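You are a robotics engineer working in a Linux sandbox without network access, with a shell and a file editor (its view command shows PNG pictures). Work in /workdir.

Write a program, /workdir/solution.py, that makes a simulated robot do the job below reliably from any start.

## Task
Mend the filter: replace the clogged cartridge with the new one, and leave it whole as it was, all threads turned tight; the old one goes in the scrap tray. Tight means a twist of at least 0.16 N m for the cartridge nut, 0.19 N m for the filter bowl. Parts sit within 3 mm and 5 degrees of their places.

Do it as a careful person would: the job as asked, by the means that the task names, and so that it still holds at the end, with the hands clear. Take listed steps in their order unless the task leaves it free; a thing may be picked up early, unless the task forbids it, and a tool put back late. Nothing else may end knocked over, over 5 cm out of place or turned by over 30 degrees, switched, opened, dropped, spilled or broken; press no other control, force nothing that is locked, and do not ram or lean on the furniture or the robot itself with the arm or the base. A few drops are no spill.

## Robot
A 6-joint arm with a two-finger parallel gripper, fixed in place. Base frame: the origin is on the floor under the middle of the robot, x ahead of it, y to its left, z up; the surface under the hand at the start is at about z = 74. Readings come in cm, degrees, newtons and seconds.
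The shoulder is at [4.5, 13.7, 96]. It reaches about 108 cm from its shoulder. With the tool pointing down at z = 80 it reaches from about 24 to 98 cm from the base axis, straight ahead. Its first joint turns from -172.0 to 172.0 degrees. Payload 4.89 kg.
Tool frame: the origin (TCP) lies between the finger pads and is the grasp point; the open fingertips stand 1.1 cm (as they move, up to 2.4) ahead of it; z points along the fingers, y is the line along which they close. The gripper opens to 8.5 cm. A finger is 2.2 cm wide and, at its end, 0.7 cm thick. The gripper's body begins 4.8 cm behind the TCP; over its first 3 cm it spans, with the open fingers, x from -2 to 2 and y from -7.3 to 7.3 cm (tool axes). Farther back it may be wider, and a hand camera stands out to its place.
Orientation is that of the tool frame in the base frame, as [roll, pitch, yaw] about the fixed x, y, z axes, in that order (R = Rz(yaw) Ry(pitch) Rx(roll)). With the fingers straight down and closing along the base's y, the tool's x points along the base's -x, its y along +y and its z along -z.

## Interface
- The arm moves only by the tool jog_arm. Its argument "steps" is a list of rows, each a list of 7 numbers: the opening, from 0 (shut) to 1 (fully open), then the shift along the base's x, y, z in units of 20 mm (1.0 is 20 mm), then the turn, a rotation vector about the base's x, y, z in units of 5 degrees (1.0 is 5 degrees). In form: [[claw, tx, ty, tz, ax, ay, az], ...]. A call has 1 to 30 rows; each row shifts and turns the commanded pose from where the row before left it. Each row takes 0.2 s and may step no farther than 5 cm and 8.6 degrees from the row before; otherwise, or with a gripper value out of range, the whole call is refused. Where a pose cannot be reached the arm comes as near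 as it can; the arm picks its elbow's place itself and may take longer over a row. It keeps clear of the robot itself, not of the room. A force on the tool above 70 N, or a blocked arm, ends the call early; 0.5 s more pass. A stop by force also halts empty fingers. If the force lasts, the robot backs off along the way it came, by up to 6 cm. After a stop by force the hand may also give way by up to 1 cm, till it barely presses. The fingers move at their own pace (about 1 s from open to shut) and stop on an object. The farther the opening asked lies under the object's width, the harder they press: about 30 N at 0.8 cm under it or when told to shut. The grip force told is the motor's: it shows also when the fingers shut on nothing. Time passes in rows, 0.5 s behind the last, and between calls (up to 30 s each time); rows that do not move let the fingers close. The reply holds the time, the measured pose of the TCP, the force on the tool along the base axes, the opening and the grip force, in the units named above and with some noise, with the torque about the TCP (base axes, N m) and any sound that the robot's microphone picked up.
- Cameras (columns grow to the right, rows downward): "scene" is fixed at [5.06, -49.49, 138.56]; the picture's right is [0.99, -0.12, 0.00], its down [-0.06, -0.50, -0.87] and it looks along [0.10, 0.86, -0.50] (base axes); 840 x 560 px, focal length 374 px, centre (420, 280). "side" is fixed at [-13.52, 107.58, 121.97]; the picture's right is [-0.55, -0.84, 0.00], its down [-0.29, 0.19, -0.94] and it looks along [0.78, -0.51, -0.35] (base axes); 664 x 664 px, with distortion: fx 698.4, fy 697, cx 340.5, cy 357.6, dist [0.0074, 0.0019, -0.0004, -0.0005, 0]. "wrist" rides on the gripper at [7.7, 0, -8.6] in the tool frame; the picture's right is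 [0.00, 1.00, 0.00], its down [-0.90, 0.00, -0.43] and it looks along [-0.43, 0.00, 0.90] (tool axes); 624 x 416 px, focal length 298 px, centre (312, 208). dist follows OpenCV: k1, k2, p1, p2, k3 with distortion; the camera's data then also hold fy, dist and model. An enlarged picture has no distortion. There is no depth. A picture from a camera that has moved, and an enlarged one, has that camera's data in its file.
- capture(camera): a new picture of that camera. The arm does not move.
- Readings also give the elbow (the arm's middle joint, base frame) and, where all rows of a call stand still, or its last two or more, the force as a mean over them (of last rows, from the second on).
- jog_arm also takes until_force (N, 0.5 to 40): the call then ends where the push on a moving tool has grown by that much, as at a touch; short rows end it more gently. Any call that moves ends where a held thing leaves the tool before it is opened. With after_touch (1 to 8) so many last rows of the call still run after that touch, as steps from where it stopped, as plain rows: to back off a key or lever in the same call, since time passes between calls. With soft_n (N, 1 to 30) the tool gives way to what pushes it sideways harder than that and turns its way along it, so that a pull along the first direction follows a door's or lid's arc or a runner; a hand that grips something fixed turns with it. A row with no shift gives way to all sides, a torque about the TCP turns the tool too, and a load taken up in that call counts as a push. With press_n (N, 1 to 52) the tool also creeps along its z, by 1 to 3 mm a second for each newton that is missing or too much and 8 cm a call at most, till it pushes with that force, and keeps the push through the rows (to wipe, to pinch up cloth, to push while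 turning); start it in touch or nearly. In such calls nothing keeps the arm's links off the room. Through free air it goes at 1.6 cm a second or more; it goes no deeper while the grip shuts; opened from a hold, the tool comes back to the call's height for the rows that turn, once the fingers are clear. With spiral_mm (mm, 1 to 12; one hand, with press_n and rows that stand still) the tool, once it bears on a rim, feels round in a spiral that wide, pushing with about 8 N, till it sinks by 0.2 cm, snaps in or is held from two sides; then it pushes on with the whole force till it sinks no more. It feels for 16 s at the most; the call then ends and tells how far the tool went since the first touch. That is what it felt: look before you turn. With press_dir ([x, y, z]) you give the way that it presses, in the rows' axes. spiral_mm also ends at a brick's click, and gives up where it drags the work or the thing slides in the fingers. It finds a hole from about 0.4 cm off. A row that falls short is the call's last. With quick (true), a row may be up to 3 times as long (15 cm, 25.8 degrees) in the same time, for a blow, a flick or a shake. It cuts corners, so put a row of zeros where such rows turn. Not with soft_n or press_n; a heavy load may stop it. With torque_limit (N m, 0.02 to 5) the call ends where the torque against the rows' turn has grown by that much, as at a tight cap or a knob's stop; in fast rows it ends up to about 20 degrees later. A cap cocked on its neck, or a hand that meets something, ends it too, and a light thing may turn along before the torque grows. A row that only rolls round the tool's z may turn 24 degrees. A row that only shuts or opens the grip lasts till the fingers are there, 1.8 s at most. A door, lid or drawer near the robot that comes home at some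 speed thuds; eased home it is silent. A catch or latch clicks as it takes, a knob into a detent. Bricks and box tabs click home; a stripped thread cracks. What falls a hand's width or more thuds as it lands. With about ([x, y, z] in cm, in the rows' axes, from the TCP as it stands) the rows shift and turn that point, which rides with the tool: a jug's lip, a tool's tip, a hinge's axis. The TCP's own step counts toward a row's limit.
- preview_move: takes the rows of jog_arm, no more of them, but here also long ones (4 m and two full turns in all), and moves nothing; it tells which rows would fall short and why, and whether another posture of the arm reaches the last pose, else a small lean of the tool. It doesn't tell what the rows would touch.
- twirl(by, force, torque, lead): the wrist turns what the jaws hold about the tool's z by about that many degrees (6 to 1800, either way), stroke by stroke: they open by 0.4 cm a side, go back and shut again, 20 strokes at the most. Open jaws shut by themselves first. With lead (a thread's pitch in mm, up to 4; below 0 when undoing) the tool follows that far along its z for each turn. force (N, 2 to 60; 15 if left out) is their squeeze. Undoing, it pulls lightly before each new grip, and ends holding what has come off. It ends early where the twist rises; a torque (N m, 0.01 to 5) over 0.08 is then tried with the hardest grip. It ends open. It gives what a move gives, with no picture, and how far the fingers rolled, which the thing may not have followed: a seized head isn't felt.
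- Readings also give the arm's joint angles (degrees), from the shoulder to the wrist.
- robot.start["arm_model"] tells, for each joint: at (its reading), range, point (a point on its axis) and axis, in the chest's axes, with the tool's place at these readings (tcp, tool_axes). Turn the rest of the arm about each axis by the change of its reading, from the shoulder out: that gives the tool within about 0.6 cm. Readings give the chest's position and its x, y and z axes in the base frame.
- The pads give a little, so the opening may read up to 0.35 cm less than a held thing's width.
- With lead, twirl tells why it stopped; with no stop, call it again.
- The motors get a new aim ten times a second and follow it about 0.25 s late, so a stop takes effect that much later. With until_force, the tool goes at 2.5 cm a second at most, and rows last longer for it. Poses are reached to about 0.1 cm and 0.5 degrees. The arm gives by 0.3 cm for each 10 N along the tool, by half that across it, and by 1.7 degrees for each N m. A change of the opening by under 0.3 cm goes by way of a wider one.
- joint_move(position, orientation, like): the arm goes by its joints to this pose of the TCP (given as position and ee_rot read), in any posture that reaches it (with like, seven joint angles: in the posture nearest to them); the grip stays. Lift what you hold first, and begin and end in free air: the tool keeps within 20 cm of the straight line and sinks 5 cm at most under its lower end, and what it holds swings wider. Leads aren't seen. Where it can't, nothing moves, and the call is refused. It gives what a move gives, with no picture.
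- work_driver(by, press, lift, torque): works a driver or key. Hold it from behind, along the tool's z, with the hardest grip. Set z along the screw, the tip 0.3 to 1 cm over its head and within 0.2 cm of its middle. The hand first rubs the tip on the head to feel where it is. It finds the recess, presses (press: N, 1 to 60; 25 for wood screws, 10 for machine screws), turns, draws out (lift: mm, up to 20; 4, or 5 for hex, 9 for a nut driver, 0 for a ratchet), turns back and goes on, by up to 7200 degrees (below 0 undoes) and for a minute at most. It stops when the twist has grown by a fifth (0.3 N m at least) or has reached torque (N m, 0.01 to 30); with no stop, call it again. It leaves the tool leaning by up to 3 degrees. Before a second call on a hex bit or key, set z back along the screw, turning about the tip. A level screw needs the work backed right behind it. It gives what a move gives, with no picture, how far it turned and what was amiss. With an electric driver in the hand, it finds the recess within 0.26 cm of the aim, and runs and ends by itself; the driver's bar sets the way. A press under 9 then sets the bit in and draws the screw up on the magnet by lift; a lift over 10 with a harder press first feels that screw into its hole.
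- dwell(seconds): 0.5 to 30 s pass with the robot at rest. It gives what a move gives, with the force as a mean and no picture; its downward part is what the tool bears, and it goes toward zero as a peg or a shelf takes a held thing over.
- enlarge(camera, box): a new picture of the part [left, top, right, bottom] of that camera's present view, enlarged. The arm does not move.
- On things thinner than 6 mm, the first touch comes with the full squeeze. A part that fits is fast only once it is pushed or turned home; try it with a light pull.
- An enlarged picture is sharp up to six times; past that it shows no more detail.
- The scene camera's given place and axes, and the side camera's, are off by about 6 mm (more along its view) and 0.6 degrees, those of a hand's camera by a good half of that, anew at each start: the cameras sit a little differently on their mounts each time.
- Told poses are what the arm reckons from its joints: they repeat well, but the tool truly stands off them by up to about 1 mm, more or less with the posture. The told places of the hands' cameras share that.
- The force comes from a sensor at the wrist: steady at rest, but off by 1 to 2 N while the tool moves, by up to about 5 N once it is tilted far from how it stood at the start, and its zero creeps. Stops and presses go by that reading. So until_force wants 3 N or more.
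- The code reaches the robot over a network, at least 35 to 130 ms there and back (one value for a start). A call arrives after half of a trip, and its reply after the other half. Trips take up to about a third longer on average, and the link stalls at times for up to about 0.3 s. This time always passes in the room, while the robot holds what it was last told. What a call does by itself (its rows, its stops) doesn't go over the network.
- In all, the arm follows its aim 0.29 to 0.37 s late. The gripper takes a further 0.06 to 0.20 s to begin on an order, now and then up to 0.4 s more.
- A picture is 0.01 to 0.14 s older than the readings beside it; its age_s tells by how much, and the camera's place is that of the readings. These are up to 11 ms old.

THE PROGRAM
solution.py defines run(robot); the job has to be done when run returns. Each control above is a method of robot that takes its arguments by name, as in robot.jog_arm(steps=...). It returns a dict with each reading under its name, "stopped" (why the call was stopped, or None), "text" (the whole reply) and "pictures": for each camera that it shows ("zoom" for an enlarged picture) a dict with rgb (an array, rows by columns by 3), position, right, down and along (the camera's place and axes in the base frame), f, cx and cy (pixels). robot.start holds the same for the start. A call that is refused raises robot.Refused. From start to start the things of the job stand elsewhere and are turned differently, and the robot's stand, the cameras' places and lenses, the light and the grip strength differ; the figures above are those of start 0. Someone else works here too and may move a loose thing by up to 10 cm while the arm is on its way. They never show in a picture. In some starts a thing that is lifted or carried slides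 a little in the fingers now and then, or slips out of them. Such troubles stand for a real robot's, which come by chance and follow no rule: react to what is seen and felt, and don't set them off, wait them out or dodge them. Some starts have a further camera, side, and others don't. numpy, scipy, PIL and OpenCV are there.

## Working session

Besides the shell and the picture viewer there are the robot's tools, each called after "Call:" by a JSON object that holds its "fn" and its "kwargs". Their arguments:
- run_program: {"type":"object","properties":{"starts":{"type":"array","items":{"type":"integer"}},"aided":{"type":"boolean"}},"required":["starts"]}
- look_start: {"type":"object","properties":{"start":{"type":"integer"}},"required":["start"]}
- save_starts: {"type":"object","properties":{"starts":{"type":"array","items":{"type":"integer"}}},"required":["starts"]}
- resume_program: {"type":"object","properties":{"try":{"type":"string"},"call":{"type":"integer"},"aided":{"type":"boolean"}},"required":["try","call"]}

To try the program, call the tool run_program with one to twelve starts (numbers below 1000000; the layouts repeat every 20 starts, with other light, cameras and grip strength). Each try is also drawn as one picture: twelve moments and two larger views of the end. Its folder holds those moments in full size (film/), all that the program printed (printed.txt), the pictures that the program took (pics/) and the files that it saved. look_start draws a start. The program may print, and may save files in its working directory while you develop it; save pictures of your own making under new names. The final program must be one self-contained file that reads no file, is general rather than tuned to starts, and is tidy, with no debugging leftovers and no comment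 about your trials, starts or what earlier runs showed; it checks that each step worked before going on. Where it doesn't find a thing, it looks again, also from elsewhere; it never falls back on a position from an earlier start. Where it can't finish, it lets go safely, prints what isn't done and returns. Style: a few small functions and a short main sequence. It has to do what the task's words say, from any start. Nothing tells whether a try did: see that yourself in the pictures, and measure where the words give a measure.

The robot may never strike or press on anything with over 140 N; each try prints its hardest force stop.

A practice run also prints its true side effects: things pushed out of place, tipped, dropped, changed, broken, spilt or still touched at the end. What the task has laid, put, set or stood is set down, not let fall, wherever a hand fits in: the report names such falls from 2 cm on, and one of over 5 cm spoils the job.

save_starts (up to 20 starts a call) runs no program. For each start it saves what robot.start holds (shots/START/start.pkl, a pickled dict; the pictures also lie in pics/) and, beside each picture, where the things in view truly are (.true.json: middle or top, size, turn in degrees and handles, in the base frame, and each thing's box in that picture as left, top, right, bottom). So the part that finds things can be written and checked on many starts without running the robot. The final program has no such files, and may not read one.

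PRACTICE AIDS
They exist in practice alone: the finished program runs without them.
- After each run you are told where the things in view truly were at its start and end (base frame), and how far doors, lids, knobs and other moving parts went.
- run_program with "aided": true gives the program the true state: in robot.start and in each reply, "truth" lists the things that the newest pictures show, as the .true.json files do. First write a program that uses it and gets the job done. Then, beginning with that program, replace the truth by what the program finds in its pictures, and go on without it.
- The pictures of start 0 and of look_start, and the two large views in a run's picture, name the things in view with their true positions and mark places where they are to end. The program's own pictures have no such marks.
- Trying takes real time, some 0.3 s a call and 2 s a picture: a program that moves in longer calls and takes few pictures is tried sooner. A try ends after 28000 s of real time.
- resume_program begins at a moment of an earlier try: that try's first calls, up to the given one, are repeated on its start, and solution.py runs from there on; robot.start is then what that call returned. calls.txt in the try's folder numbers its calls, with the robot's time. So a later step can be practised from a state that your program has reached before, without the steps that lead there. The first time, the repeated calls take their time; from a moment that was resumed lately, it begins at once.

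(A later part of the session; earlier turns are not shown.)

```bash
cd /workdir && cat dev/build.sh && cat dev/final.py
```

```text
#!/bin/bash
cd /workdir && cat dev/final.py dev/wrap.py "$@" > solution.py && python -c "import solution" && rm -f log.txt
"""Mend the vacuum filter: bowl and nut off, cartridge swapped, nut and bowl on again.

Things are found with the wrist camera and then centred by feel.
Units are cm, degrees, N and N m, in the base frame; heights count from the bench.
"""
from collections import namedtuple

import cv2
import numpy as np
from scipy.spatial import cKDTree
from scipy.spatial.transform import Rotation

BENCH = 74.0         # z of the work surface
CLEAR = 13.5         # higher than the filter and its parts
OVERVIEW = 32.0      # higher than the instruction board
REACH = 96.5         # how far out the hand gets with its fingers down
OPEN = 8.5           # widest opening of the gripper
FINGERTIP = 2.38     # how far the nearly shut fingers reach beyond the TCP
WRIST = 160          # how far the wrist is turned either way from its middle
BLOCK = (6.9, 7.9)   # outline of the filter's blue block, as the bowl lets it be seen
TRAY = (12.3, 16.0)  # outline of the red scrap tray
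FAINT, SURE = 0.25, 0.6  # fits of a sighting: worth a closer look, and beyond doubt
UP = np.array([0.0, 0.0, 1.0])
ROUND = np.arange(0, 360, 15)
VIEWPOINTS = [(0, 0, 0), (0, 0, 90), (0, 0, -90), (0, -15, 0), (20, 0, 0), (0, 15, 0), (-14, 0, 0),
              (20, -20, 90), (20, 20, -90)]  # back, swing about the base, turn of the wrist

# body: the length that has the full width; grip: the TCP above the foot; seat: the mounted foot.
Part = namedtuple('Part', 'name pale width height body grip seat pitch turns twist', defaults=(0, 0, 0))
BOWL = Part('filter bowl', True, 5.45, 8.8, 8.4, 6.3, 3.4, pitch=0.2, turns=3, twist=0.35)
NUT = Part('cartridge nut', False, 2.45, 1.8, 1.4, 2.55, 8.9, pitch=0.1, turns=6, twist=0.3)
OLD = Part('clogged cartridge', False, 3.4, 5.5, 5.5, 4.7, 3.4)
NEW = Part('new cartridge', True, 3.4, 5.5, 5.5, 4.7, 3.4)

# The filter's axis, the place where each part was last, and places where a sighting proved wrong.
Site = namedtuple('Site', 'axis places blanks')
Sighting = namedtuple('Sighting', 'fit xy axis', defaults=(0, None, None))


class Mishap(Exception):
    """A step went wrong in a way that another attempt can mend."""


class Slip(Mishap):
    """The held part left the fingers."""


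class Stuck(Exception):
    """The job cannot go on."""


def heading(degrees):
    return np.stack([np.cos(np.radians(degrees)), np.sin(np.radians(degrees))], -1)


def bearing(vector):
    return np.degrees(np.arctan2(vector[1], vector[0]))


def wrap(degrees):
    return (degrees + 180) % 360 - 180


def distance(a, b):
    return np.linalg.norm(np.subtract(a, b), axis=-1)


def ramp(values, none, full):
    return np.clip((values - none) / (full - none), 0, 1)


def attitude(yaw, tilt):
    """Fingers down, the camera looking along yaw, the fingers swung that way by tilt."""
    return Rotation.from_euler('yz', [180 - tilt, yaw], degrees=True)


def rim(part, axis):
    """Points round the end of the part that the axis points to, from its centre."""
    across = np.linalg.svd([axis])[2][1:]
    return heading(ROUND) @ across * part.width / 2 + axis * part.body / 2


def room(spots, things):
    """The free distance from each spot to the nearest of the things, given as (xy, radius)."""
    return np.min([distance(spots, xy) - radius for xy, radius in things], axis=0)


# ---------------------------------------------------------------- seeing

def below_bench(shade):
    """How far each pixel falls short of the bare bench around it, whose shade follows glare."""
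    local = np.median(shade[shade > 0.12])
    for _ in range(6):
        bare = abs(shade - local) < 0.06
        weight = bare + 1e-3
        local = cv2.blur(np.where(bare, shade, local) * weight, (91, 91)) / cv2.blur(weight, (91, 91))
    return local - shade


class View:
    """A picture with its camera, and maps of its colours relative to the bench."""

    def __init__(self, picture, camera_error=0.0, opening=OPEN):
        self.eye = np.add(picture['position'], camera_error)
        self.axes = np.array([picture[name] for name in ('right', 'down', 'along')])
        self.focal, self.centre = picture['f'], np.array([picture['cx'], picture['cy']])
        smooth = cv2.GaussianBlur(picture['rgb'].astype(np.float32), (0, 0), 0.8)
        red, green, blue = np.log(smooth + 4).transpose(2, 0, 1)
        self.cool = below_bench(red - blue)  # 0 for the bench, in shadow too; 0.5 for grey
        self.light = green - np.median(green[abs(self.cool) < 0.08])
        self.dim = ramp(self.light, -0.5, -0.8)
        self.red = ramp(red - green, 0.5, 0.9)
        self.blue = ramp(self.cool, 0.65, 0.95) * ramp(self.light, -2.2, -1.8)
        grey, black = ramp(self.cool, 0.08, 0.16), ramp(self.light, -1.3, -1.6)
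        brown = ramp(below_bench((red + 3 * green) / 4 - blue), 0.02, 0.06) * ramp(self.light, -0.25, -0.45)
        self.solid = np.max([grey, black, brown], axis=0) * (1 - self.red)
        right, down = (np.indices(red.shape)[::-1] - self.centre[:, None, None]) / self.focal
        self.fingers = (down > 0.09) & (abs(right) > opening / 26) | (down > 0.64)

    def pixels(self, points):
        local = (points - self.eye) @ self.axes.T
        return self.centre + self.focal * local[..., :2] / local[..., 2:]

    def points(self, pixels, height):
        """Where the rays through these pixels are at that height."""
        rays = np.c_[(pixels - self.centre) / self.focal, np.ones(len(pixels))] @ self.axes
        return self.eye + rays * (BENCH + height - self.eye[2]) / rays[:, 2:]

    def sample(self, shade, pixels, *layers):
        """A map's values at these pixels; NaN behind the fingers and outside the picture."""
        inside = np.clip(pixels, 0, np.array(shade.shape[1::-1]) - 1)
        at = tuple(np.moveaxis(inside.round().astype(int), -1, 0)[::-1])
        return np.where(self.fingers[at] | (inside != pixels).any(-1), np.nan, shade[at + layers])

    def find_box(self, shade, size):
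        """The patch of that shade and size which has the most bare bench around it."""
        mask = cv2.morphologyEx(np.uint8(shade > 0.5), cv2.MORPH_CLOSE, np.ones((3, 3)))
        best = Sighting()
        for outline in cv2.findContours(mask, cv2.RETR_EXTERNAL, cv2.CHAIN_APPROX_NONE)[0]:
            xy, sides, _ = cv2.minAreaRect(np.float32(self.points(outline[:, 0], 1.8)[:, :2]))
            if np.allclose(sorted(sides), size, atol=2):
                ring = np.c_[xy + (size[1] / 2 + 4) * heading(ROUND), np.full(len(ROUND), BENCH)]
                fit = 1 - np.nan_to_num(self.sample(self.solid, self.pixels(ring)), nan=0.4).mean()
                if fit > best.fit:
                    best = Sighting(fit, np.array(xy))
        return best

    def edges(self, grain):
        """For each direction of ROUND, how near each pixel lies to an edge that faces that way."""
        def slopes(shade):
            down, right = np.gradient(cv2.GaussianBlur(shade, (0, 0), grain / 2))
            return (right + 1j * down) * grain * 1000

        light, cool = slopes(self.light), slopes(2 * self.cool)
        slope = np.where(abs(light) > abs(cool), light, cool)
        crests = cv2.Canny(np.int16(slope.real), np.int16(slope.imag), 35, 70, L2gradient=True) > 0
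        facing = [crests & (abs(np.cos(np.angle(slope) - way)) > 0.92) for way in np.radians(ROUND)]
        gaps = [cv2.distanceTransform(np.uint8(~edge), cv2.DIST_L2, 3) for edge in facing]
        return ramp(np.dstack(gaps), 2.5 * grain, 0.7 * grain)

    def tone(self, part):
        """Where the picture has a colour that the part can have."""
        pale = ramp(self.light, -0.7, -0.4) * (part is not OLD or self.cool > 0.25)
        return self.solid * (1 - self.blue) * (pale if part.pale else 1 - pale)

    def match(self, part, centres, axis, edges, tone):
        """For each centre, the fit (0 to 1): edges on the outline, the part within, bench without."""
        spokes, middles = heading(ROUND), self.pixels(centres)[:, None]
        rims = self.pixels(centres[:, None] + np.vstack([rim(part, axis), rim(part, -axis)]))
        bounds = ((rims - middles) @ spokes.T).max(1)[:, None] / np.maximum(spokes @ spokes.T, 1e-6)

        def share(shade, scale, *layers):
            values = self.sample(shade, middles + spokes * bounds.min(2)[..., None] * scale, *layers)
            return np.nansum(values, 1) / np.maximum(np.isfinite(values).sum(1), 0.8 * len(spokes))

        if part.pale:  # its flank may be in deep shade
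            within = share(np.maximum(self.solid, self.dim), 0.75) * ramp(share(tone, 0.65), 0.1, 0.3)
        else:
            within = share(self.solid, 0.75) * ramp(share(tone, 0.45), 0.2, 0.9)
        without = 0.2 + 0.8 * share(1 - self.solid - self.red * (part is not OLD), 1.25)
        return share(edges, 1, bounds.argmin(2)) * within * without

    def find_part(self, part, others, near, spread):
        """The part, standing or lying, within spread of `near` and where none of the others is."""
        grain = max(1, part.width * self.focal / (self.eye[2] - BENCH - part.height / 2) / 28)
        edges, tone, step = self.edges(grain), self.tone(part), round(1.5 * grain)
        pixels = np.argwhere(cv2.blur(tone, (6 * step, 6 * step))[::step, ::step] > 0.12)[:, ::-1] * step
        places = self.points(pixels, part.width / 2)[:, :2]
        pixels = pixels[(distance(places, near) < spread) & (room(places, others) > part.width / 2)]
        best = Sighting()
        for axis in [UP, *(np.r_[way, 0] for way in heading(ROUND[ROUND < 180]))]:
            centres = self.points(pixels, (part.height if axis[2] else part.width) / 2)
            fits = self.match(part, centres, axis, edges, tone) * (1 if axis[2] else 0.9)
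            if fits.max(initial=0) > best.fit:
                centre = centres[(fits > 0.92 * fits.max()) & (distance(centres, centres[fits.argmax()]) < 1)].mean(0)
                best = Sighting(fits.max(), centre[:2], self.foot_to_top(part, centre, axis))
        return best

    def foot_to_top(self, part, centre, axis):
        """Point the axis of a lying part: the bowl's away from its black ring, others outward."""
        ends = [self.sample(self.light, self.pixels(centre + 0.9 * rim(part, way))) for way in (axis, -axis)]
        sign = np.nansum(ends[0] - ends[1]) if part is BOWL else axis @ centre
        return axis if axis[2] or sign > 0 else -axis

    def find_spot(self, near, wanted):
        """The place nearest to `near` that has the wanted room of bare bench around it."""
        taken = cv2.morphologyEx(np.uint8(self.solid + self.red > 0.5), cv2.MORPH_OPEN, np.ones((4, 4)))
        taken = np.pad((taken | self.fingers)[1:-1, 1:-1], 1, constant_values=1)
        spots = self.points(np.argwhere(taken[::5, ::5] == 0)[:, ::-1] * 5, 0)[:, :2]
        free = cKDTree(self.points(np.argwhere(taken)[::3, ::-1], 0)[:, :2]).query(spots)[0]
        best = np.argmax(np.minimum(free, wanted) - 0.1 * distance(spots, near))
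        return Sighting(free[best] / wanted, spots[best])


# ---------------------------------------------------------------- moving

class Hand:
    """The gripper: its commanded pose, its last readings and the part that it holds."""

    def __init__(self, robot):
        self.robot, self.now = robot, robot.start
        self.opening, self.held = OPEN, None
        self.upset = set()  # parts that may no longer be upright
        self.camera_error, self.attempt = np.zeros(3), 0
        self.resync()

    @property
    def position(self):
        return np.array(self.now['position'], float)

    @property
    def height(self):
        return self.position[2] - BENCH

    @property
    def middle(self):
        """The yaw from which the wrist can turn equally far either way."""
        return self.now['joint angles'][0]

    def resync(self):
        """Take the measured pose for the commanded one."""
        self.aim = self.position
        self.rotation = Rotation.from_euler('xyz', self.now['ee_rot'], degrees=True)
        _, across, fingers = self.rotation.as_matrix().T
        rough = self.middle - self.now['joint angles'][-1]
        self.yaw = rough + wrap(bearing(across) - 90 - rough)
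        self.tilt = np.degrees(np.arcsin(fingers[:2] @ heading(self.yaw)))

    def jog(self, shift=(0, 0, 0), turns=((0, 0, 0),), **options):
        """One row for each turn, all with the same shift; tells why it stopped, if it did."""
        rows = [np.r_[self.opening / OPEN, np.divide(shift, 2), np.divide(turn, 5)].tolist() for turn in turns]
        self.now = self.robot.jog_arm(steps=rows, **options)
        stopped = self.now['stopped']
        if stopped and 'left the tool' in stopped:
            self.now = self.robot.dwell(seconds=3)
        if self.held and self.now['gripper_width'] < self.held.width - 1:
            self.upset.add(self.held)
            self.open()
            self.resync()
            raise Slip('it slipped out of the fingers')
        return stopped

    def move(self, to=None, yaw=None, tilt=0, pace=2.5, turn=8, **options):
        """Go straight, by pace and turn a row at most; False if something stopped the hand."""
        to = self.aim if to is None else np.array(to, float)
        yaw = self.yaw if yaw is None else yaw
        shift = to - self.aim
        swing = np.hypot(yaw - self.yaw, tilt - self.tilt)
        count = int(np.ceil(max(1, np.linalg.norm(shift) / pace, swing / turn)))
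        angles = np.linspace([self.yaw, self.tilt], [yaw, tilt], count + 1)[1:]
        poses = [self.rotation] + [attitude(*pair) for pair in angles]
        turns = [(b * a.inv()).as_rotvec(degrees=True) for a, b in zip(poses, poses[1:])]
        for first in range(0, count, 30):
            stopped = self.jog(shift / count, turns[first:first + 30], **options)
            if stopped and "row's line" in self.now['text']:
                self.aim = self.aim + shift * ((self.position - self.aim) @ shift) / (shift @ shift)
                self.rotation = poses[-1]
                return False
            if stopped or 'out of reach' in self.now['text']:
                self.resync()
                return not stopped
        self.aim, self.yaw, self.tilt, self.rotation = to, yaw, tilt, poses[-1]
        return True

    def rise(self, by, **options):
        return self.move(self.aim + by * UP, **options)

    def lower(self, height, pace=0.5, **options):
        """Sink to that height; False if the hand touched something first."""
        return self.rise(height - self.height, pace=pace, until_force=5, **options)

    def travel(self, xy, yaw, height=0, **options):
        """Rise clear of what is on the bench and cross to xy, there no lower than height."""
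        clear = CLEAR + (self.held.grip if self.held else FINGERTIP)
        risen = self.height > clear - 0.3 or self.rise(clear - self.height, pace=1.5)
        self.aim = self.position
< truncated lines 300-319 >
... part):
        """Shut the fingers, and check by their opening that they hold the part."""
        self.open(0)
        if abs(self.now['gripper_width'] - part.width) > 0.3:
            self.open(part.width + 2.4)
            raise Mishap('the fingers did not close on it')
        self.held = part

    def look(self):
        if not self.held and self.opening < OPEN:
            self.open()
        picture = self.robot.capture(camera='wrist')['pictures']['wrist']
        return View(picture, self.rotation.apply(self.camera_error), self.now['gripper_width'])


# ---------------------------------------------------------------- finding

def search(hand, name, near, finder):
    """Look round `near`, from one side after another, till the finder has a good sighting."""
    best = Sighting()
    for viewpoint in np.roll(VIEWPOINTS, -hand.attempt, axis=0):
        hand.overlook(near, *viewpoint)
        best = max(best, finder(hand.look()), key=lambda seen: seen.fit)
        if best.fit > SURE:
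            break
    if best.fit < FAINT:
        raise Mishap(f'cannot see the {name}')
    return best


def find_block(hand, xy, turn, height):
    hand.overlook(xy, turn=turn, height=height)
    view = hand.look()
    return view.find_box(view.blue, BLOCK)


def find_filter(hand):
    """Sweep the bench for the blue block, beginning where the scene camera shows the red tray."""
    scene = View(hand.robot.start['pictures']['scene'])
    red = np.argwhere(scene.red > 0.9)[:, ::-1]
    first = bearing(np.median(scene.points(red, 2), axis=0) if len(red) > 50 else hand.aim)
    hand.rise(max(0, OVERVIEW - hand.height))
    for swing in (-10, -40, 20, -70, 50):
        for radius in (80, 62):
            block = find_block(hand, radius * heading(first + swing), 0, OVERVIEW + 5)
            if block.fit < 0.5:
                continue
            sides = [find_block(hand, block.xy, turn, OVERVIEW - 3) for turn in (90, -90)]
            if all(seen.fit > 0.5 and distance(seen.xy, block.xy) < 3 for seen in sides):
                return (sides[0].xy + sides[1].xy) / 2
    raise Stuck('cannot see the filter')


def feel_axis(hand, xy):
    """Grip the mounted bowl crosswise by turns: each grip draws the hand onto the filter's axis."""
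    hand.travel(xy, bearing(xy))
    if not hand.lower(BOWL.seat + BOWL.grip):
        raise Stuck('the fingers do not pass the bowl')
    for turn in (0, -90, 0, -90):
        hand.move(yaw=bearing(xy) + turn, turn=23)
        hand.move([*xy, hand.aim[2]])
        hand.take(BOWL)
        across = heading(hand.yaw + 90)
        xy = xy + across * ((hand.position[:2] - xy) @ across)
        hand.open(BOWL.width + 1.6)
    return xy


def top_is_at(hand, top):
    """Touch the part under the hand, either side of its middle: is its top at that height?"""
    hand.rise(top + FINGERTIP + 2.5 - hand.height)
    hand.open(1.9)
    hand.lower(top + FINGERTIP - 0.8, pace=0.15)
    felt = hand.height - FINGERTIP
    hand.rise(1.5)
    return abs(felt - top) < 0.2


def find_tray(hand, near):
    return search(hand, 'scrap tray', near, lambda view: view.find_box(view.red, TRAY)).xy


def free_spot(hand, site, wanted):
    """A bare place on the bench, on this side of the filter."""
    before = site.axis - 18 * heading(bearing(site.axis))
    return search(hand, 'bare bench', before, lambda view: view.find_spot(site.axis, wanted)).xy


def others(site, part):
    """The filter and the other parts, each as (xy, radius)."""
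    return [(site.axis, 3.5)] + [(xy, p.width / 2) for p, xy in site.places.items() if p != part]


def locate(hand, site, part):
    """Find the part, looking first where it was last; every other attempt passes over the blanks."""
    near = site.places.get(part, site.axis)
    things = others(site, part) + [(xy, 1) for xy in site.blanks if hand.attempt % 2]
    seen = search(hand, part.name, near, lambda view: view.find_part(part, things, near, 40))
    if seen.fit > SURE:
        site.places[part] = seen.xy
    return seen


def see_below(hand, site, part, xy):
    """Look at the part, which should be at xy, under the hand."""
    seen = hand.look().find_part(part, others(site, part), xy, 6)
    if seen.fit < FAINT or distance(seen.xy, hand.aim[:2]) > 2.5:
        site.blanks.append(xy)
        raise Mishap('it is not where it was seen')
    site.places[part] = seen.xy
    return seen


def roomy_yaw(xy, things, rank):
    """A yaw from which fingers and camera have room for a quarter turn clockwise; rank 0 has most."""
    def worth(turn):
        yaws = bearing(xy) + turn - np.array([0, 45, 90])
        outline = np.vstack([6 * heading(yaws + 90), 6 * heading(yaws - 90), -9 * heading(yaws)])
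        return np.minimum(room(xy + outline, things), 4).mean() - abs(turn - 45) / 2000
    turns = sorted(range(90 - WRIST, WRIST, 25), key=worth, reverse=True)
    return bearing(xy) + turns[rank % len(turns)]


# ---------------------------------------------------------------- threads

def grip_mounted(hand, site, part, turns_up, turn):
    """Take a new grip on a part that is so many turns up its thread, with the wrist at turn."""
    hand.open(part.width + 1.6)
    hand.move([*site.axis, hand.aim[2]])
    hand.move(yaw=hand.middle + turn, turn=23)
    if not hand.lower(part.seat + part.grip + part.pitch * np.clip(turns_up, 0, part.turns)):
        raise Mishap('the fingers did not pass it')
    hand.take(part)


def stroke(hand, part, end, pace, limit):
    """Turn the wrist to end, following the thread; False if the twist reached the limit."""
    yaw = hand.middle + end
    hand.rise(part.pitch * (yaw - hand.yaw) / 720)
    return hand.move(yaw=yaw, turn=pace, torque_limit=limit)


def comes_free(hand):
    """Pull lightly on the held part."""
    before = hand.height
    hand.rise(0.5)
    if hand.height > before + 0.25 and abs(hand.now['force'][2]) < 6:
        return True
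    hand.rise(-0.5)
    return False


def take_off(hand, site, part):
    """Grip the part on the filter and turn it till it is free."""
    hand.travel(site.axis, bearing(site.axis))
    hand.settle()
    if not part.turns:
        return grip_mounted(hand, site, part, 0, 0)
    for strokes in range(part.turns + 3):
        grip_mounted(hand, site, part, strokes * WRIST / 180, -WRIST)
        stroke(hand, part, WRIST, 20, limit=1.0)
        if comes_free(hand):
            return
    raise Stuck(f'the thread of the {part.name} does not let go')


def run_down(hand, site, part):
    """Turn a part whose thread has caught till it meets its seat."""
    for strokes in range(1, part.turns + 3):
        grip_mounted(hand, site, part, part.turns - strokes * WRIST / 180, WRIST)
        if not stroke(hand, part, -WRIST, 12, limit=0.1):
            return


def tighten(hand, site, part):
    for _ in range(3):
        grip_mounted(hand, site, part, 0, 100)
        hand.now = hand.robot.twirl(by=150, force=30, torque=part.twist, lead=part.pitch * 10)
        tight = 'rose to the torque' in hand.now['text']
        hand.resync()
        hand.open(part.width + 1.6)
        if tight:
            return
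    raise Stuck(f'the {part.name} does not come tight')


# ---------------------------------------------------------------- fetching

def grip_fallen(hand, part, seen):
    """Grip a part that lies on its side, or stands on its head."""
    turn = 0 if seen.axis[2] else np.clip(wrap(bearing(seen.axis) - bearing(seen.xy)), -172, 172)
    hand.travel(seen.xy, bearing(seen.xy) + turn)
    hand.open(part.width + 2)
    hand.lower(part.grip if seen.axis[2] else max(FINGERTIP + 0.17, part.width / 2 + 0.6))
    hand.take(part)


def tip(hand, site, part, seen):
    """Take a fallen part to a free spot and swing it a quarter turn, its far end upward."""
    spot = free_spot(hand, site, wanted=14)
    grip_fallen(hand, part, seen)
    height = hand.height
    ahead = max(1, 2.6 - (part.width if seen.axis[2] else part.height) / 2)  # so that it lands before the fingers
    hand.travel(spot, bearing(spot))
    site.places[part] = spot
    hand.lower(height)
    hand.open(part.width + 0.5)
    hand.move([*spot + ahead * heading(hand.yaw), BENCH + height + 0.5], tilt=-50, turn=5)
    hand.lower(height, tilt=-50)
    hand.take(part)
    hand.rise(part.height / 2 + 2, tilt=-50)
    hand.move(tilt=40, turn=5)
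    hand.lower(FINGERTIP, pace=0.12, tilt=40)
    hand.open()
    hand.rise(10, tilt=40)


def draw_near(hand, part, seen):
    """Reach for a far part with the fingers swung outward, and draw it within reach."""
    near = (REACH - 5) * heading(bearing(seen.xy))
    hand.travel(near, bearing(near))
    hand.move([*seen.xy, hand.aim[2]], tilt=35, until_force=8)
    hand.lower(part.grip if seen.axis[2] else FINGERTIP, tilt=35)
    hand.take(part)
    hand.move([*near, hand.aim[2] + 0.5], tilt=35, until_force=8)
    hand.lower(FINGERTIP, pace=0.12, tilt=35)
    hand.open()
    hand.rise(10, tilt=35)


def grip_crosswise(hand, part):
    """Grip the standing part, then again a quarter turn on, so that it is in the hand's middle."""
    hand.open(part.width + 2.4)
    if not hand.lower(part.grip):
        raise Mishap('the fingers did not pass it')
    hand.take(part)
    hand.open(part.width + 2)
    hand.move(yaw=hand.yaw - 90, turn=23)
    hand.take(part)


def pick_up(hand, site, part):
    """Find the part on the bench, see it again on the way down, and grip it upright."""
    seen = locate(hand, site, part)
    if seen.fit > 0.5 and np.linalg.norm(seen.xy) > REACH:
        draw_near(hand, part, seen)
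        raise Mishap('it was out of reach')
    hand.travel(seen.xy, roomy_yaw(seen.xy, others(site, part), hand.attempt), until_force=8)
    seen = see_below(hand, site, part, seen.xy)
    if part is OLD and not seen.axis[2]:
        return grip_fallen(hand, part, seen)
    if not seen.axis[2]:
        hand.upset.add(part)
        tip(hand, site, part, seen)
        raise Mishap('it lay on its side')
    hand.lower(part.height + 3)
    hand.move([*see_below(hand, site, part, seen.xy).xy, hand.aim[2]])
    grip_crosswise(hand, part)
    if part in hand.upset and part is not OLD:
        hand.open(part.width + 2)
        if not top_is_at(hand, part.height):
            tip(hand, site, part, Sighting(1, hand.aim[:2], UP))
            raise Mishap('it stood on its head')
        hand.upset.remove(part)
        hand.move(yaw=hand.yaw + 90, turn=23)
        grip_crosswise(hand, part)


def fetch(hand, site, part):
    """Get the part into the hand: from the filter if it may be there, else from the bench."""
    if hand.held:
        return
    if part in site.places and distance(site.places[part], site.axis) < 2:
        try:
            return take_off(hand, site, part)
        except Mishap as mishap:
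            print(f'{part.name}, on the filter: {mishap}')
    pick_up(hand, site, part)


# ---------------------------------------------------------------- placing

def set_down(hand, site, part, xy, floor=0.0):
    """Carry the held part to xy, lower it till it stands and let go."""
    hand.travel(xy, bearing(xy))
    if hand.lower(floor + part.grip + 2):
        hand.lower(floor + FINGERTIP - 1, pace=0.12)
    site.places[part] = xy
    hand.open(part.width + 2.4)
    hand.travel(xy, hand.yaw)


def put_on(hand, site, part):
    """Lower the held part onto the filter and start its thread; False if it does not go on."""
    height = part.seat + part.grip + part.pitch * part.turns
    hand.travel(site.axis, bearing(site.axis) + WRIST - 20)
    hand.settle()
    hand.lower(height - 1.5, pace=0.25)
    if hand.height > height + 0.15:
        hand.jog(turns=np.zeros((3, 3)), press_n=6, spiral_mm=5)
        hand.resync()
    if hand.height > height + 2:
        return False
    if part.turns:
        stroke(hand, part, -WRIST, 12, limit=0.1)
    return not (part.turns and comes_free(hand))


# ---------------------------------------------------------------- the job

def park(hand, site, part):
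    """Stand the part on the bench, and learn from its picture how far the camera is off."""
    spot = free_spot(hand, site, wanted=10)
    fetch(hand, site, part)
    set_down(hand, site, part, spot)
    seen = hand.look().find_part(part, others(site, part), spot, 6)
    if seen.fit > 0.4 and seen.axis[2] and distance(seen.xy, spot) < 1.5:
        hand.camera_error += hand.rotation.inv().apply([*spot - seen.xy, 0])


def scrap(hand, site, part):
    """Stand the part in the tray, unless it has slipped into it, and check that the tray is still there."""
    tray = find_tray(hand, site.axis)
    if part in hand.upset and not hand.held and distance(locate(hand, site, part).xy, tray) < 6.9:
        return
    fetch(hand, site, part)
    hand.travel(tray, bearing(tray))
    view = hand.look()
    seen = view.find_box(view.red, TRAY)
    tray = seen.xy if seen.fit > 0.3 else find_tray(hand, tray)
    set_down(hand, site, part, tray, floor=0.4)
    if distance(find_tray(hand, tray), tray) > 3:
        raise Mishap('it is not in the tray')


def mount(hand, site, part):
    """Put the part on the filter, check that it is down on its seat, and tighten it."""
    fetch(hand, site, part)
    if not put_on(hand, site, part):
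        hand.upset.add(part)
        set_down(hand, site, part, site.places[part])
        raise Mishap('it did not go on')
    site.places[part] = site.axis
    if part.turns:
        run_down(hand, site, part)
    hand.open(part.width + 1.6)
    if not top_is_at(hand, part.seat + part.height):
        raise Mishap('it is not down on its seat')
    if part.turns:
        tighten(hand, site, part)


def persist(hand, site, step, part):
    """Do the step, anew after each mishap."""
    for attempt in range(14):
        hand.attempt = attempt
        try:
            return step(hand, site, part)
        except Mishap as mishap:
            print(f'{part.name}: {mishap}')
            if isinstance(mishap, Slip):
                site.places[part] = hand.aim[:2] if distance(hand.aim[:2], site.axis) > 10 else site.axis
    raise Stuck(f'too many mishaps with the {part.name}')


def withdraw(hand):
    """Put down what the hand may still hold, and take the hand away."""
    try:
        if hand.held:
            hand.lower(0, pace=0.25)
            hand.open(hand.held.width + 2.4)
        hand.overlook(hand.aim[:2], back=15)
    except (Mishap, hand.robot.Refused) as trouble:
        print(f'Withdrawing: {trouble}')


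def run(robot):
    hand = Hand(robot)
    steps = [(locate, NEW), (park, BOWL), (park, NUT), (scrap, OLD), (mount, NEW), (mount, NUT), (mount, BOWL)]
    try:
        axis = feel_axis(hand, find_filter(hand))
        site = Site(axis, dict.fromkeys([BOWL, NUT, OLD], axis), [])
        while steps:
            persist(hand, site, *steps[0])
            steps.pop(0)
    except (Stuck, Mishap, robot.Refused) as trouble:
        print(f'Stopped: {trouble}. Not done:', ', '.join(f'{s.__name__} the {p.name}' for s, p in steps))
    withdraw(hand)
```

```bash
cd /workdir && sed -n 292,325p dev/final.py && cat dev/wrap.py && dev/build.sh && wc -l solution.py
```

```text
    def travel(self, xy, yaw, height=0, **options):
        """Rise clear of what is on the bench and cross to xy, there no lower than height."""
        clear = CLEAR + (self.held.grip if self.held else FINGERTIP)
        risen = self.height > clear - 0.3 or self.rise(clear - self.height, pace=1.5)
        self.aim = self.position
        if not (risen and self.move([*xy, BENCH + max(clear, height)], yaw, **options)):
            raise Mishap('the hand was stopped on its way')

    def overlook(self, xy, back=0, swing=0, turn=0, height=OVERVIEW):
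        """Go high above xy, or to a viewpoint beside it, as near as the arm reaches."""
        radius, way = np.clip(np.linalg.norm(xy) - back, 40, 118 - height), bearing(xy) + swing
        self.travel(radius * heading(way), way + turn, height)

    def settle(self):
        """Take up what the hand stands beside its aim."""
        for _ in range(4):
            miss = self.aim - self.position
            if 0.06 < np.linalg.norm(miss[:2]) < 1:
                self.jog(miss * 0.8)

    def open(self, width=OPEN):
        self.opening, self.held = min(width, OPEN), None
        self.jog()

    def take(self, part):
        """Shut the fingers, and check by their opening that they hold the part."""
        self.open(0)
        if abs(self.now['gripper_width'] - part.width) > 0.3:
            self.open(part.width + 2.4)
            raise Mishap('the fingers did not close on it')
        self.held = part

    def look(self):
        if not self.held and self.opening < OPEN:


# ================= development wrapper =================
import json as _json, sys as _sys, time as _time, traceback as _tb
_LOG=open('log.txt','w',buffering=1)
def L(*a): _LOG.write(' '.join(str(x) for x in a)+'\n')
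_print=print
def print(*a,**k): L('PRINT',*a); _print(*a,**k)
_SKIP=("joints allow a turn about the tool's z of",'time_s','position','ee_rot','force','torque','gripper_width','grasp_force','joint angles','elbow','chest position','chest axes','mean force')
def _stack():
    f=_sys._getframe(2); names=[]; part=''
    while f:
        n=f.f_code.co_name
        if n in('run','_run'): break
        if n not in('jog','call','<lambda>','<listcomp>','persist','rise','move'): names.append(n)
        if not part and isinstance(f.f_locals.get('part'),Part): part=f.f_locals['part'].name.replace('cartridge','c').replace(' ','')
        f=f.f_back
    return part,names
class _Spy:
    def __init__(s,r): s.r=r; s.start=r.start; s.Refused=r.Refused; s.n=0; s.T={}; s.last=r.start; s.hook=None
    def __getattr__(s,name):
        def call(**k):
            part,names=_stack()
            if s.hook: s.hook(s,name,k,part,names)
            r=getattr(s.r,name)(**k); s.n+=1
            fresh=[t['name'] for t in r.get('truth',[])]
            for t in r.get('truth',[]): s.T[t['name']]=t
            tag=part+' '+'<'.join(names[:3])
            if name=='capture':
                p=r['pictures'][k['camera']]; base=f"v_{s.n:03d}_{names[1]}_{part}"
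                cv2.imwrite(base+'.png',p['rgb'][...,::-1])
                _json.dump({'cam':{a:np.asarray(v).tolist() for a,v in p.items() if a!='rgb'},'truth':s.T,'fresh':fresh,'position':s.last['position'],'ee_rot':s.last['ee_rot'],'w':s.last['gripper_width']},open(base+'.json','w'))
                L(s.n,tag,'PIC'); return r
            s.last=r
            extra=[l[:110] for l in r['text'].split('\n') if l.split(':')[0] not in _SKIP]
            L(f"{s.n} {tag} t{r['time_s']} p{r['position']} r{r['ee_rot']} F{r.get('mean force',r['force'])} Tz{r['torque'][2]} w{r['gripper_width']} g{r['grasp_force']:.0f}",*extra)
            return r
        return call
def _trace(owner,name):
    f=getattr(owner,name) if not isinstance(owner,dict) else owner[name]
    def call(*a,**k):
        t=_time.process_time(); r=f(*a,**k)
        L('   =',name,[np.round(x,2).tolist() if x is not None else None for x in r] if isinstance(r,Sighting) else np.round(np.array(r,float),2).tolist(),f'cpu{_time.process_time()-t:.1f}'); return r
    if isinstance(owner,dict): owner[name]=call
    else: setattr(owner,name,call)
for _n in('find_box','find_part','find_spot'): _trace(View,_n)
for _n in('find_filter','feel_axis','top_is_at','comes_free'): _trace(globals(),_n)
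_run=run
HOOK=None
def run(robot):
    spy=_Spy(robot); spy.hook=HOOK
    try: _run(spy)
    except Exception: L('CRASH',_tb.format_exc()); raise
756 solution.py
```

Call:
{"fn": "run_program", "kwargs": {"starts": [258,300,301,302,303,304,305,306,307,308,309,310]}}

```text
start 258: the program ran to its end; ended at 1038 s after 480 calls; force stops 0; side effects: none; picture: runs/030_start258/film.png
truly, at the start (base frame, cm): new cartridge middle [71.1, 23.9, 76.7], turned -98.0 degrees; cartridge nut middle [59.4, 45.3, 83.8], turned -45.0 degrees; filter bowl middle [59.4, 45.3, 81.8], turned -45.0 degrees; clogged cartridge middle [59.4, 45.3, 80.1], turned -45.0 degrees; scrap top [48.8, 65.8, 74.4], turned -42.0 degrees; scrap tray middle [48.8, 65.8, 75.7], turned -42.0 degrees
truly, at the end (base frame, cm): new cartridge middle [59.4, 45.3, 80.1], turned 98.0 degrees; cartridge nut middle [59.4, 45.3, 83.8], turned 70.0 degrees; filter bowl middle [59.4, 45.3, 81.8], turned -129.0 degrees; clogged cartridge middle [49.1, 66.0, 77.1], turned -21.0 degrees; scrap top [48.8, 65.8, 74.4], turned -42.0 degrees; scrap tray middle [48.8, 65.8, 75.7], turned -42.0 degrees
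cartridge nut: it slipped out of the fingers
cartridge nut: it stood on its head
cartridge nut: it lay on its side
filter bowl: it did not go on

start 300: the program ran to its end; ended at 765 s after 331 calls; force stops 0; side effects: none; picture: runs/030_start300/film.png
truly, at the start (base frame, cm): new cartridge middle [59.7, 44.3, 76.7], turned 164.0 degrees; cartridge nut middle [62.9, 55.9, 83.8], turned -45.0 degrees; filter bowl middle [62.9, 55.9, 81.8], turned -45.0 degrees; clogged cartridge middle [62.9, 55.9, 80.1], turned -45.0 degrees; scrap top [52.3, 76.4, 74.4], turned -42.0 degrees
truly, at the end (base frame, cm): new cartridge middle [63.0, 55.9, 80.1], turned -43.0 degrees; cartridge nut middle [62.9, 55.9, 83.8], turned 46.0 degrees; filter bowl middle [62.9, 55.9, 81.8], turned 171.0 degrees; clogged cartridge middle [52.5, 76.7, 77.1], turned -20.0 degrees; scrap top [52.3, 76.4, 74.4], turned -42.0 degrees; scrap tray middle [52.3, 76.4, 75.7], turned -42.0 degrees

start 301: the program ran to its end; ended at 750 s after 341 calls; force stops 0; side effects: none; picture: runs/030_start301/film.png
truly, at the start (base frame, cm): new cartridge middle [79.4, 37.8, 76.7], turned 1.0 degrees; cartridge nut middle [62.9, 41.7, 83.8], turned -45.0 degrees; filter bowl middle [62.9, 41.7, 81.8], turned -45.0 degrees; clogged cartridge middle [62.9, 41.7, 80.1], turned -45.0 degrees
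truly, at the end (base frame, cm): new cartridge middle [63.0, 41.8, 80.1], turned -175.0 degrees; cartridge nut middle [62.9, 41.7, 83.8], turned 15.0 degrees; filter bowl middle [62.9, 41.7, 81.8], turned -142.0 degrees; clogged cartridge middle [52.5, 62.5, 77.1], turned -21.0 degrees; scrap top [52.3, 62.2, 74.4], turned -42.0 degrees; scrap tray middle [52.3, 62.2, 75.7], turned -42.0 degrees
filter bowl: it is not where it was seen

start 302: the program ran to its end; ended at 878 s after 389 calls; force stops 0; side effects: none; picture: runs/030_start302/film.png
truly, at the start (base frame, cm): new cartridge middle [89.3, 33.8, 76.7], turned 28.0 degrees; cartridge nut middle [70.0, 41.7, 83.8], turned -45.0 degrees; filter bowl middle [70.0, 41.7, 81.8], turned -45.0 degrees; clogged cartridge middle [70.0, 41.7, 80.1], turned -45.0 degrees; scrap top [59.4, 62.2, 74.4], turned -42.0 degrees
truly, at the end (base frame, cm): new cartridge middle [70.0, 41.7, 80.1], turned -144.0 degrees; cartridge nut middle [70.0, 41.7, 83.8], turned 74.0 degrees; filter bowl middle [70.0, 41.7, 81.8], turned -179.0 degrees; clogged cartridge middle [59.6, 62.4, 76.0], turned -44.0 degrees; scrap top [59.4, 62.2, 74.4], turned -42.0 degrees; scrap tray middle [59.4, 62.2, 75.7], turned -42.0 degrees
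clogged cartridge: it slipped out of the fingers

start 303: the program ran to its end; ended at 674 s after 330 calls; force stops 0; side effects: none; picture: runs/030_start303/film.png
truly, at the start (base frame, cm): new cartridge middle [69.4, 24.3, 76.7], turned -125.0 degrees; cartridge nut middle [66.5, 45.3, 83.8], turned -45.0 degrees; filter bowl middle [66.5, 45.3, 81.8], turned -45.0 degrees; clogged cartridge middle [66.5, 45.3, 80.1], turned -45.0 degrees; scrap top [55.9, 65.8, 74.4], turned -42.0 degrees
truly, at the end (base frame, cm): new cartridge middle [66.5, 45.3, 80.1], turned 66.0 degrees; cartridge nut middle [66.5, 45.3, 83.8], turned 46.0 degrees; filter bowl middle [66.5, 45.3, 81.8], turned -180.0 degrees; clogged cartridge middle [56.1, 66.0, 77.1], turned -22.0 degrees; scrap top [55.9, 65.8, 74.4], turned -42.0 degrees; scrap tray middle [55.9, 65.8, 75.7], turned -42.0 degrees

start 304: the program ran to its end; ended at 701 s after 338 calls; force stops 0; side effects: none; picture: runs/030_start304/film.png
truly, at the start (base frame, cm): new cartridge middle [84.3, 40.1, 76.7], turned 127.0 degrees; cartridge nut middle [66.5, 45.3, 83.8], turned -45.0 degrees; filter bowl middle [66.5, 45.3, 81.8], turned -45.0 degrees; clogged cartridge middle [66.5, 45.3, 80.1], turned -45.0 degrees; scrap top [55.9, 65.8, 74.4], turned -42.0 degrees
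truly, at the end (base frame, cm): new cartridge middle [66.5, 45.3, 80.1], turned -50.0 degrees; cartridge nut middle [66.5, 45.3, 83.8], turned 33.0 degrees; filter bowl middle [66.5, 45.3, 81.8], turned -179.0 degrees; clogged cartridge middle [56.0, 65.9, 77.1], turned -22.0 degrees; scrap top [55.9, 65.8, 74.4], turned -42.0 degrees; scrap tray middle [55.9, 65.8, 75.7], turned -42.0 degrees

start 305: the program ran to its end; ended at 725 s after 346 calls; force stops 0; side effects: none; picture: runs/030_start305/film.png
truly, at the start (base frame, cm): new cartridge middle [71.3, 35.8, 76.7], turned 94.0 degrees; cartridge nut middle [77.1, 41.7, 83.8], turned -45.0 degrees; filter bowl middle [77.1, 41.7, 81.8], turned -45.0 degrees; clogged cartridge middle [77.1, 41.7, 80.1], turned -45.0 degrees
truly, at the end (base frame, cm): new cartridge middle [77.0, 41.8, 80.1], turned -88.0 degrees; cartridge nut middle [77.1, 41.7, 83.8], turned 6.0 degrees; filter bowl middle [77.1, 41.7, 81.8], turned 175.0 degrees; clogged cartridge middle [66.7, 62.5, 77.1], turned -29.0 degrees; scrap top [66.4, 62.3, 74.4], turned -42.0 degrees; scrap tray middle [66.4, 62.3, 75.7], turned -42.0 degrees
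cartridge nut: it is not where it was seen

start 306: the program ran to its end; ended at 708 s after 336 calls; force stops 0; side effects: none; picture: runs/030_start306/film.png
truly, at the start (base frame, cm): new cartridge middle [78.2, 31.6, 76.7], turned 150.0 degrees; cartridge nut middle [70.0, 48.8, 83.8], turned -45.0 degrees; filter bowl middle [70.0, 48.8, 81.8], turned -45.0 degrees; clogged cartridge middle [70.0, 48.8, 80.1], turned -45.0 degrees; scrap top [59.4, 69.3, 74.4], turned -42.0 degrees
truly, at the end (base frame, cm): new cartridge middle [70.1, 48.8, 80.1], turned -21.0 degrees; cartridge nut middle [70.0, 48.8, 83.8], turned 32.0 degrees; filter bowl middle [70.0, 48.8, 81.8], turned 178.0 degrees; clogged cartridge middle [59.4, 69.5, 77.1], turned -24.0 degrees; scrap top [59.4, 69.3, 74.4], turned -42.0 degrees; scrap tray middle [59.4, 69.3, 75.7], turned -42.0 degrees

start 307: the program ran to its end; ended at 713 s after 332 calls; force stops 0; side effects: none; picture: runs/030_start307/film.png
truly, at the start (base frame, cm): new cartridge middle [75.4, 30.3, 76.7], turned 71.0 degrees; cartridge nut middle [62.9, 41.7, 83.8], turned -45.0 degrees; filter bowl middle [62.9, 41.7, 81.8], turned -45.0 degrees; clogged cartridge middle [62.9, 41.7, 80.1], turned -45.0 degrees; scrap top [52.3, 62.2, 74.4], turned -42.0 degrees
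truly, at the end (base frame, cm): new cartridge middle [62.9, 41.8, 80.1], turned -112.0 degrees; cartridge nut middle [62.9, 41.7, 83.8], turned 45.0 degrees; filter bowl middle [62.9, 41.7, 81.8], turned -180.0 degrees; clogged cartridge middle [52.6, 62.4, 77.1], turned -24.0 degrees; scrap top [52.3, 62.2, 74.4], turned -42.0 degrees; scrap tray middle [52.3, 62.2, 75.7], turned -42.0 degrees

start 308: the program ran to its end; ended at 728 s after 344 calls; force stops 0; side effects: none; picture: runs/030_start308/film.png
truly, at the start (base frame, cm): new cartridge middle [50.5, 42.6, 76.7], turned 165.0 degrees; cartridge nut middle [62.9, 34.6, 83.8], turned -45.0 degrees; filter bowl middle [62.9, 34.6, 81.8], turned -45.0 degrees; clogged cartridge middle [62.9, 34.6, 80.1], turned -45.0 degrees; scrap top [52.3, 55.2, 74.4], turned -42.0 degrees
truly, at the end (base frame, cm): new cartridge middle [63.0, 34.7, 80.1], turned 42.0 degrees; cartridge nut middle [62.9, 34.6, 83.8], turned 38.0 degrees; filter bowl middle [62.9, 34.6, 81.8], turned 131.0 degrees; clogged cartridge middle [52.5, 55.5, 77.1], turned -25.0 degrees; scrap top [52.3, 55.2, 74.4], turned -42.0 degrees; scrap tray middle [52.3, 55.2, 75.7], turned -42.0 degrees
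filter bowl: it is not where it was seen

start 309: the program ran to its end; ended at 765 s after 339 calls; force stops 0; side effects: none; picture: runs/030_start309/film.png
truly, at the start (base frame, cm): new cartridge middle [51.1, 36.7, 76.7], turned 43.0 degrees; cartridge nut middle [59.4, 45.3, 83.8], turned -45.0 degrees; filter bowl middle [59.4, 45.3, 81.8], turned -45.0 degrees; clogged cartridge middle [59.4, 45.3, 80.1], turned -45.0 degrees; scrap top [48.8, 65.8, 74.4], turned -42.0 degrees
truly, at the end (base frame, cm): new cartridge middle [59.4, 45.3, 80.1], turned -143.0 degrees; cartridge nut middle [59.4, 45.3, 83.8], turned 33.0 degrees; filter bowl middle [59.4, 45.3, 81.8], turned -177.0 degrees; clogged cartridge middle [49.0, 66.0, 77.1], turned -21.0 degrees; scrap top [48.8, 65.8, 74.4], turned -42.0 degrees; scrap tray middle [48.8, 65.8, 75.7], turned -42.0 degrees
new cartridge: it is not where it was seen

start 310: the program ran to its end; ended at 687 s after 330 calls; force stops 0; side effects: none; picture: runs/030_start310/film.png
truly, at the start (base frame, cm): new cartridge middle [48.7, 31.0, 76.7], turned 91.0 degrees; cartridge nut middle [55.8, 41.7, 83.8], turned -45.0 degrees; filter bowl middle [55.8, 41.7, 81.8], turned -45.0 degrees; clogged cartridge middle [55.8, 41.7, 80.1], turned -45.0 degrees; scrap top [45.2, 62.2, 74.4], turned -42.0 degrees
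truly, at the end (base frame, cm): new cartridge middle [55.8, 41.7, 80.1], turned -113.0 degrees; cartridge nut middle [55.8, 41.7, 83.8], turned 21.0 degrees; filter bowl middle [55.8, 41.7, 81.8], turned -174.0 degrees; clogged cartridge middle [45.3, 62.5, 77.1], turned -19.0 degrees; scrap top [45.2, 62.2, 74.4], turned -42.0 degrees; scrap tray middle [45.2, 62.2, 75.7], turned -42.0 degrees
```

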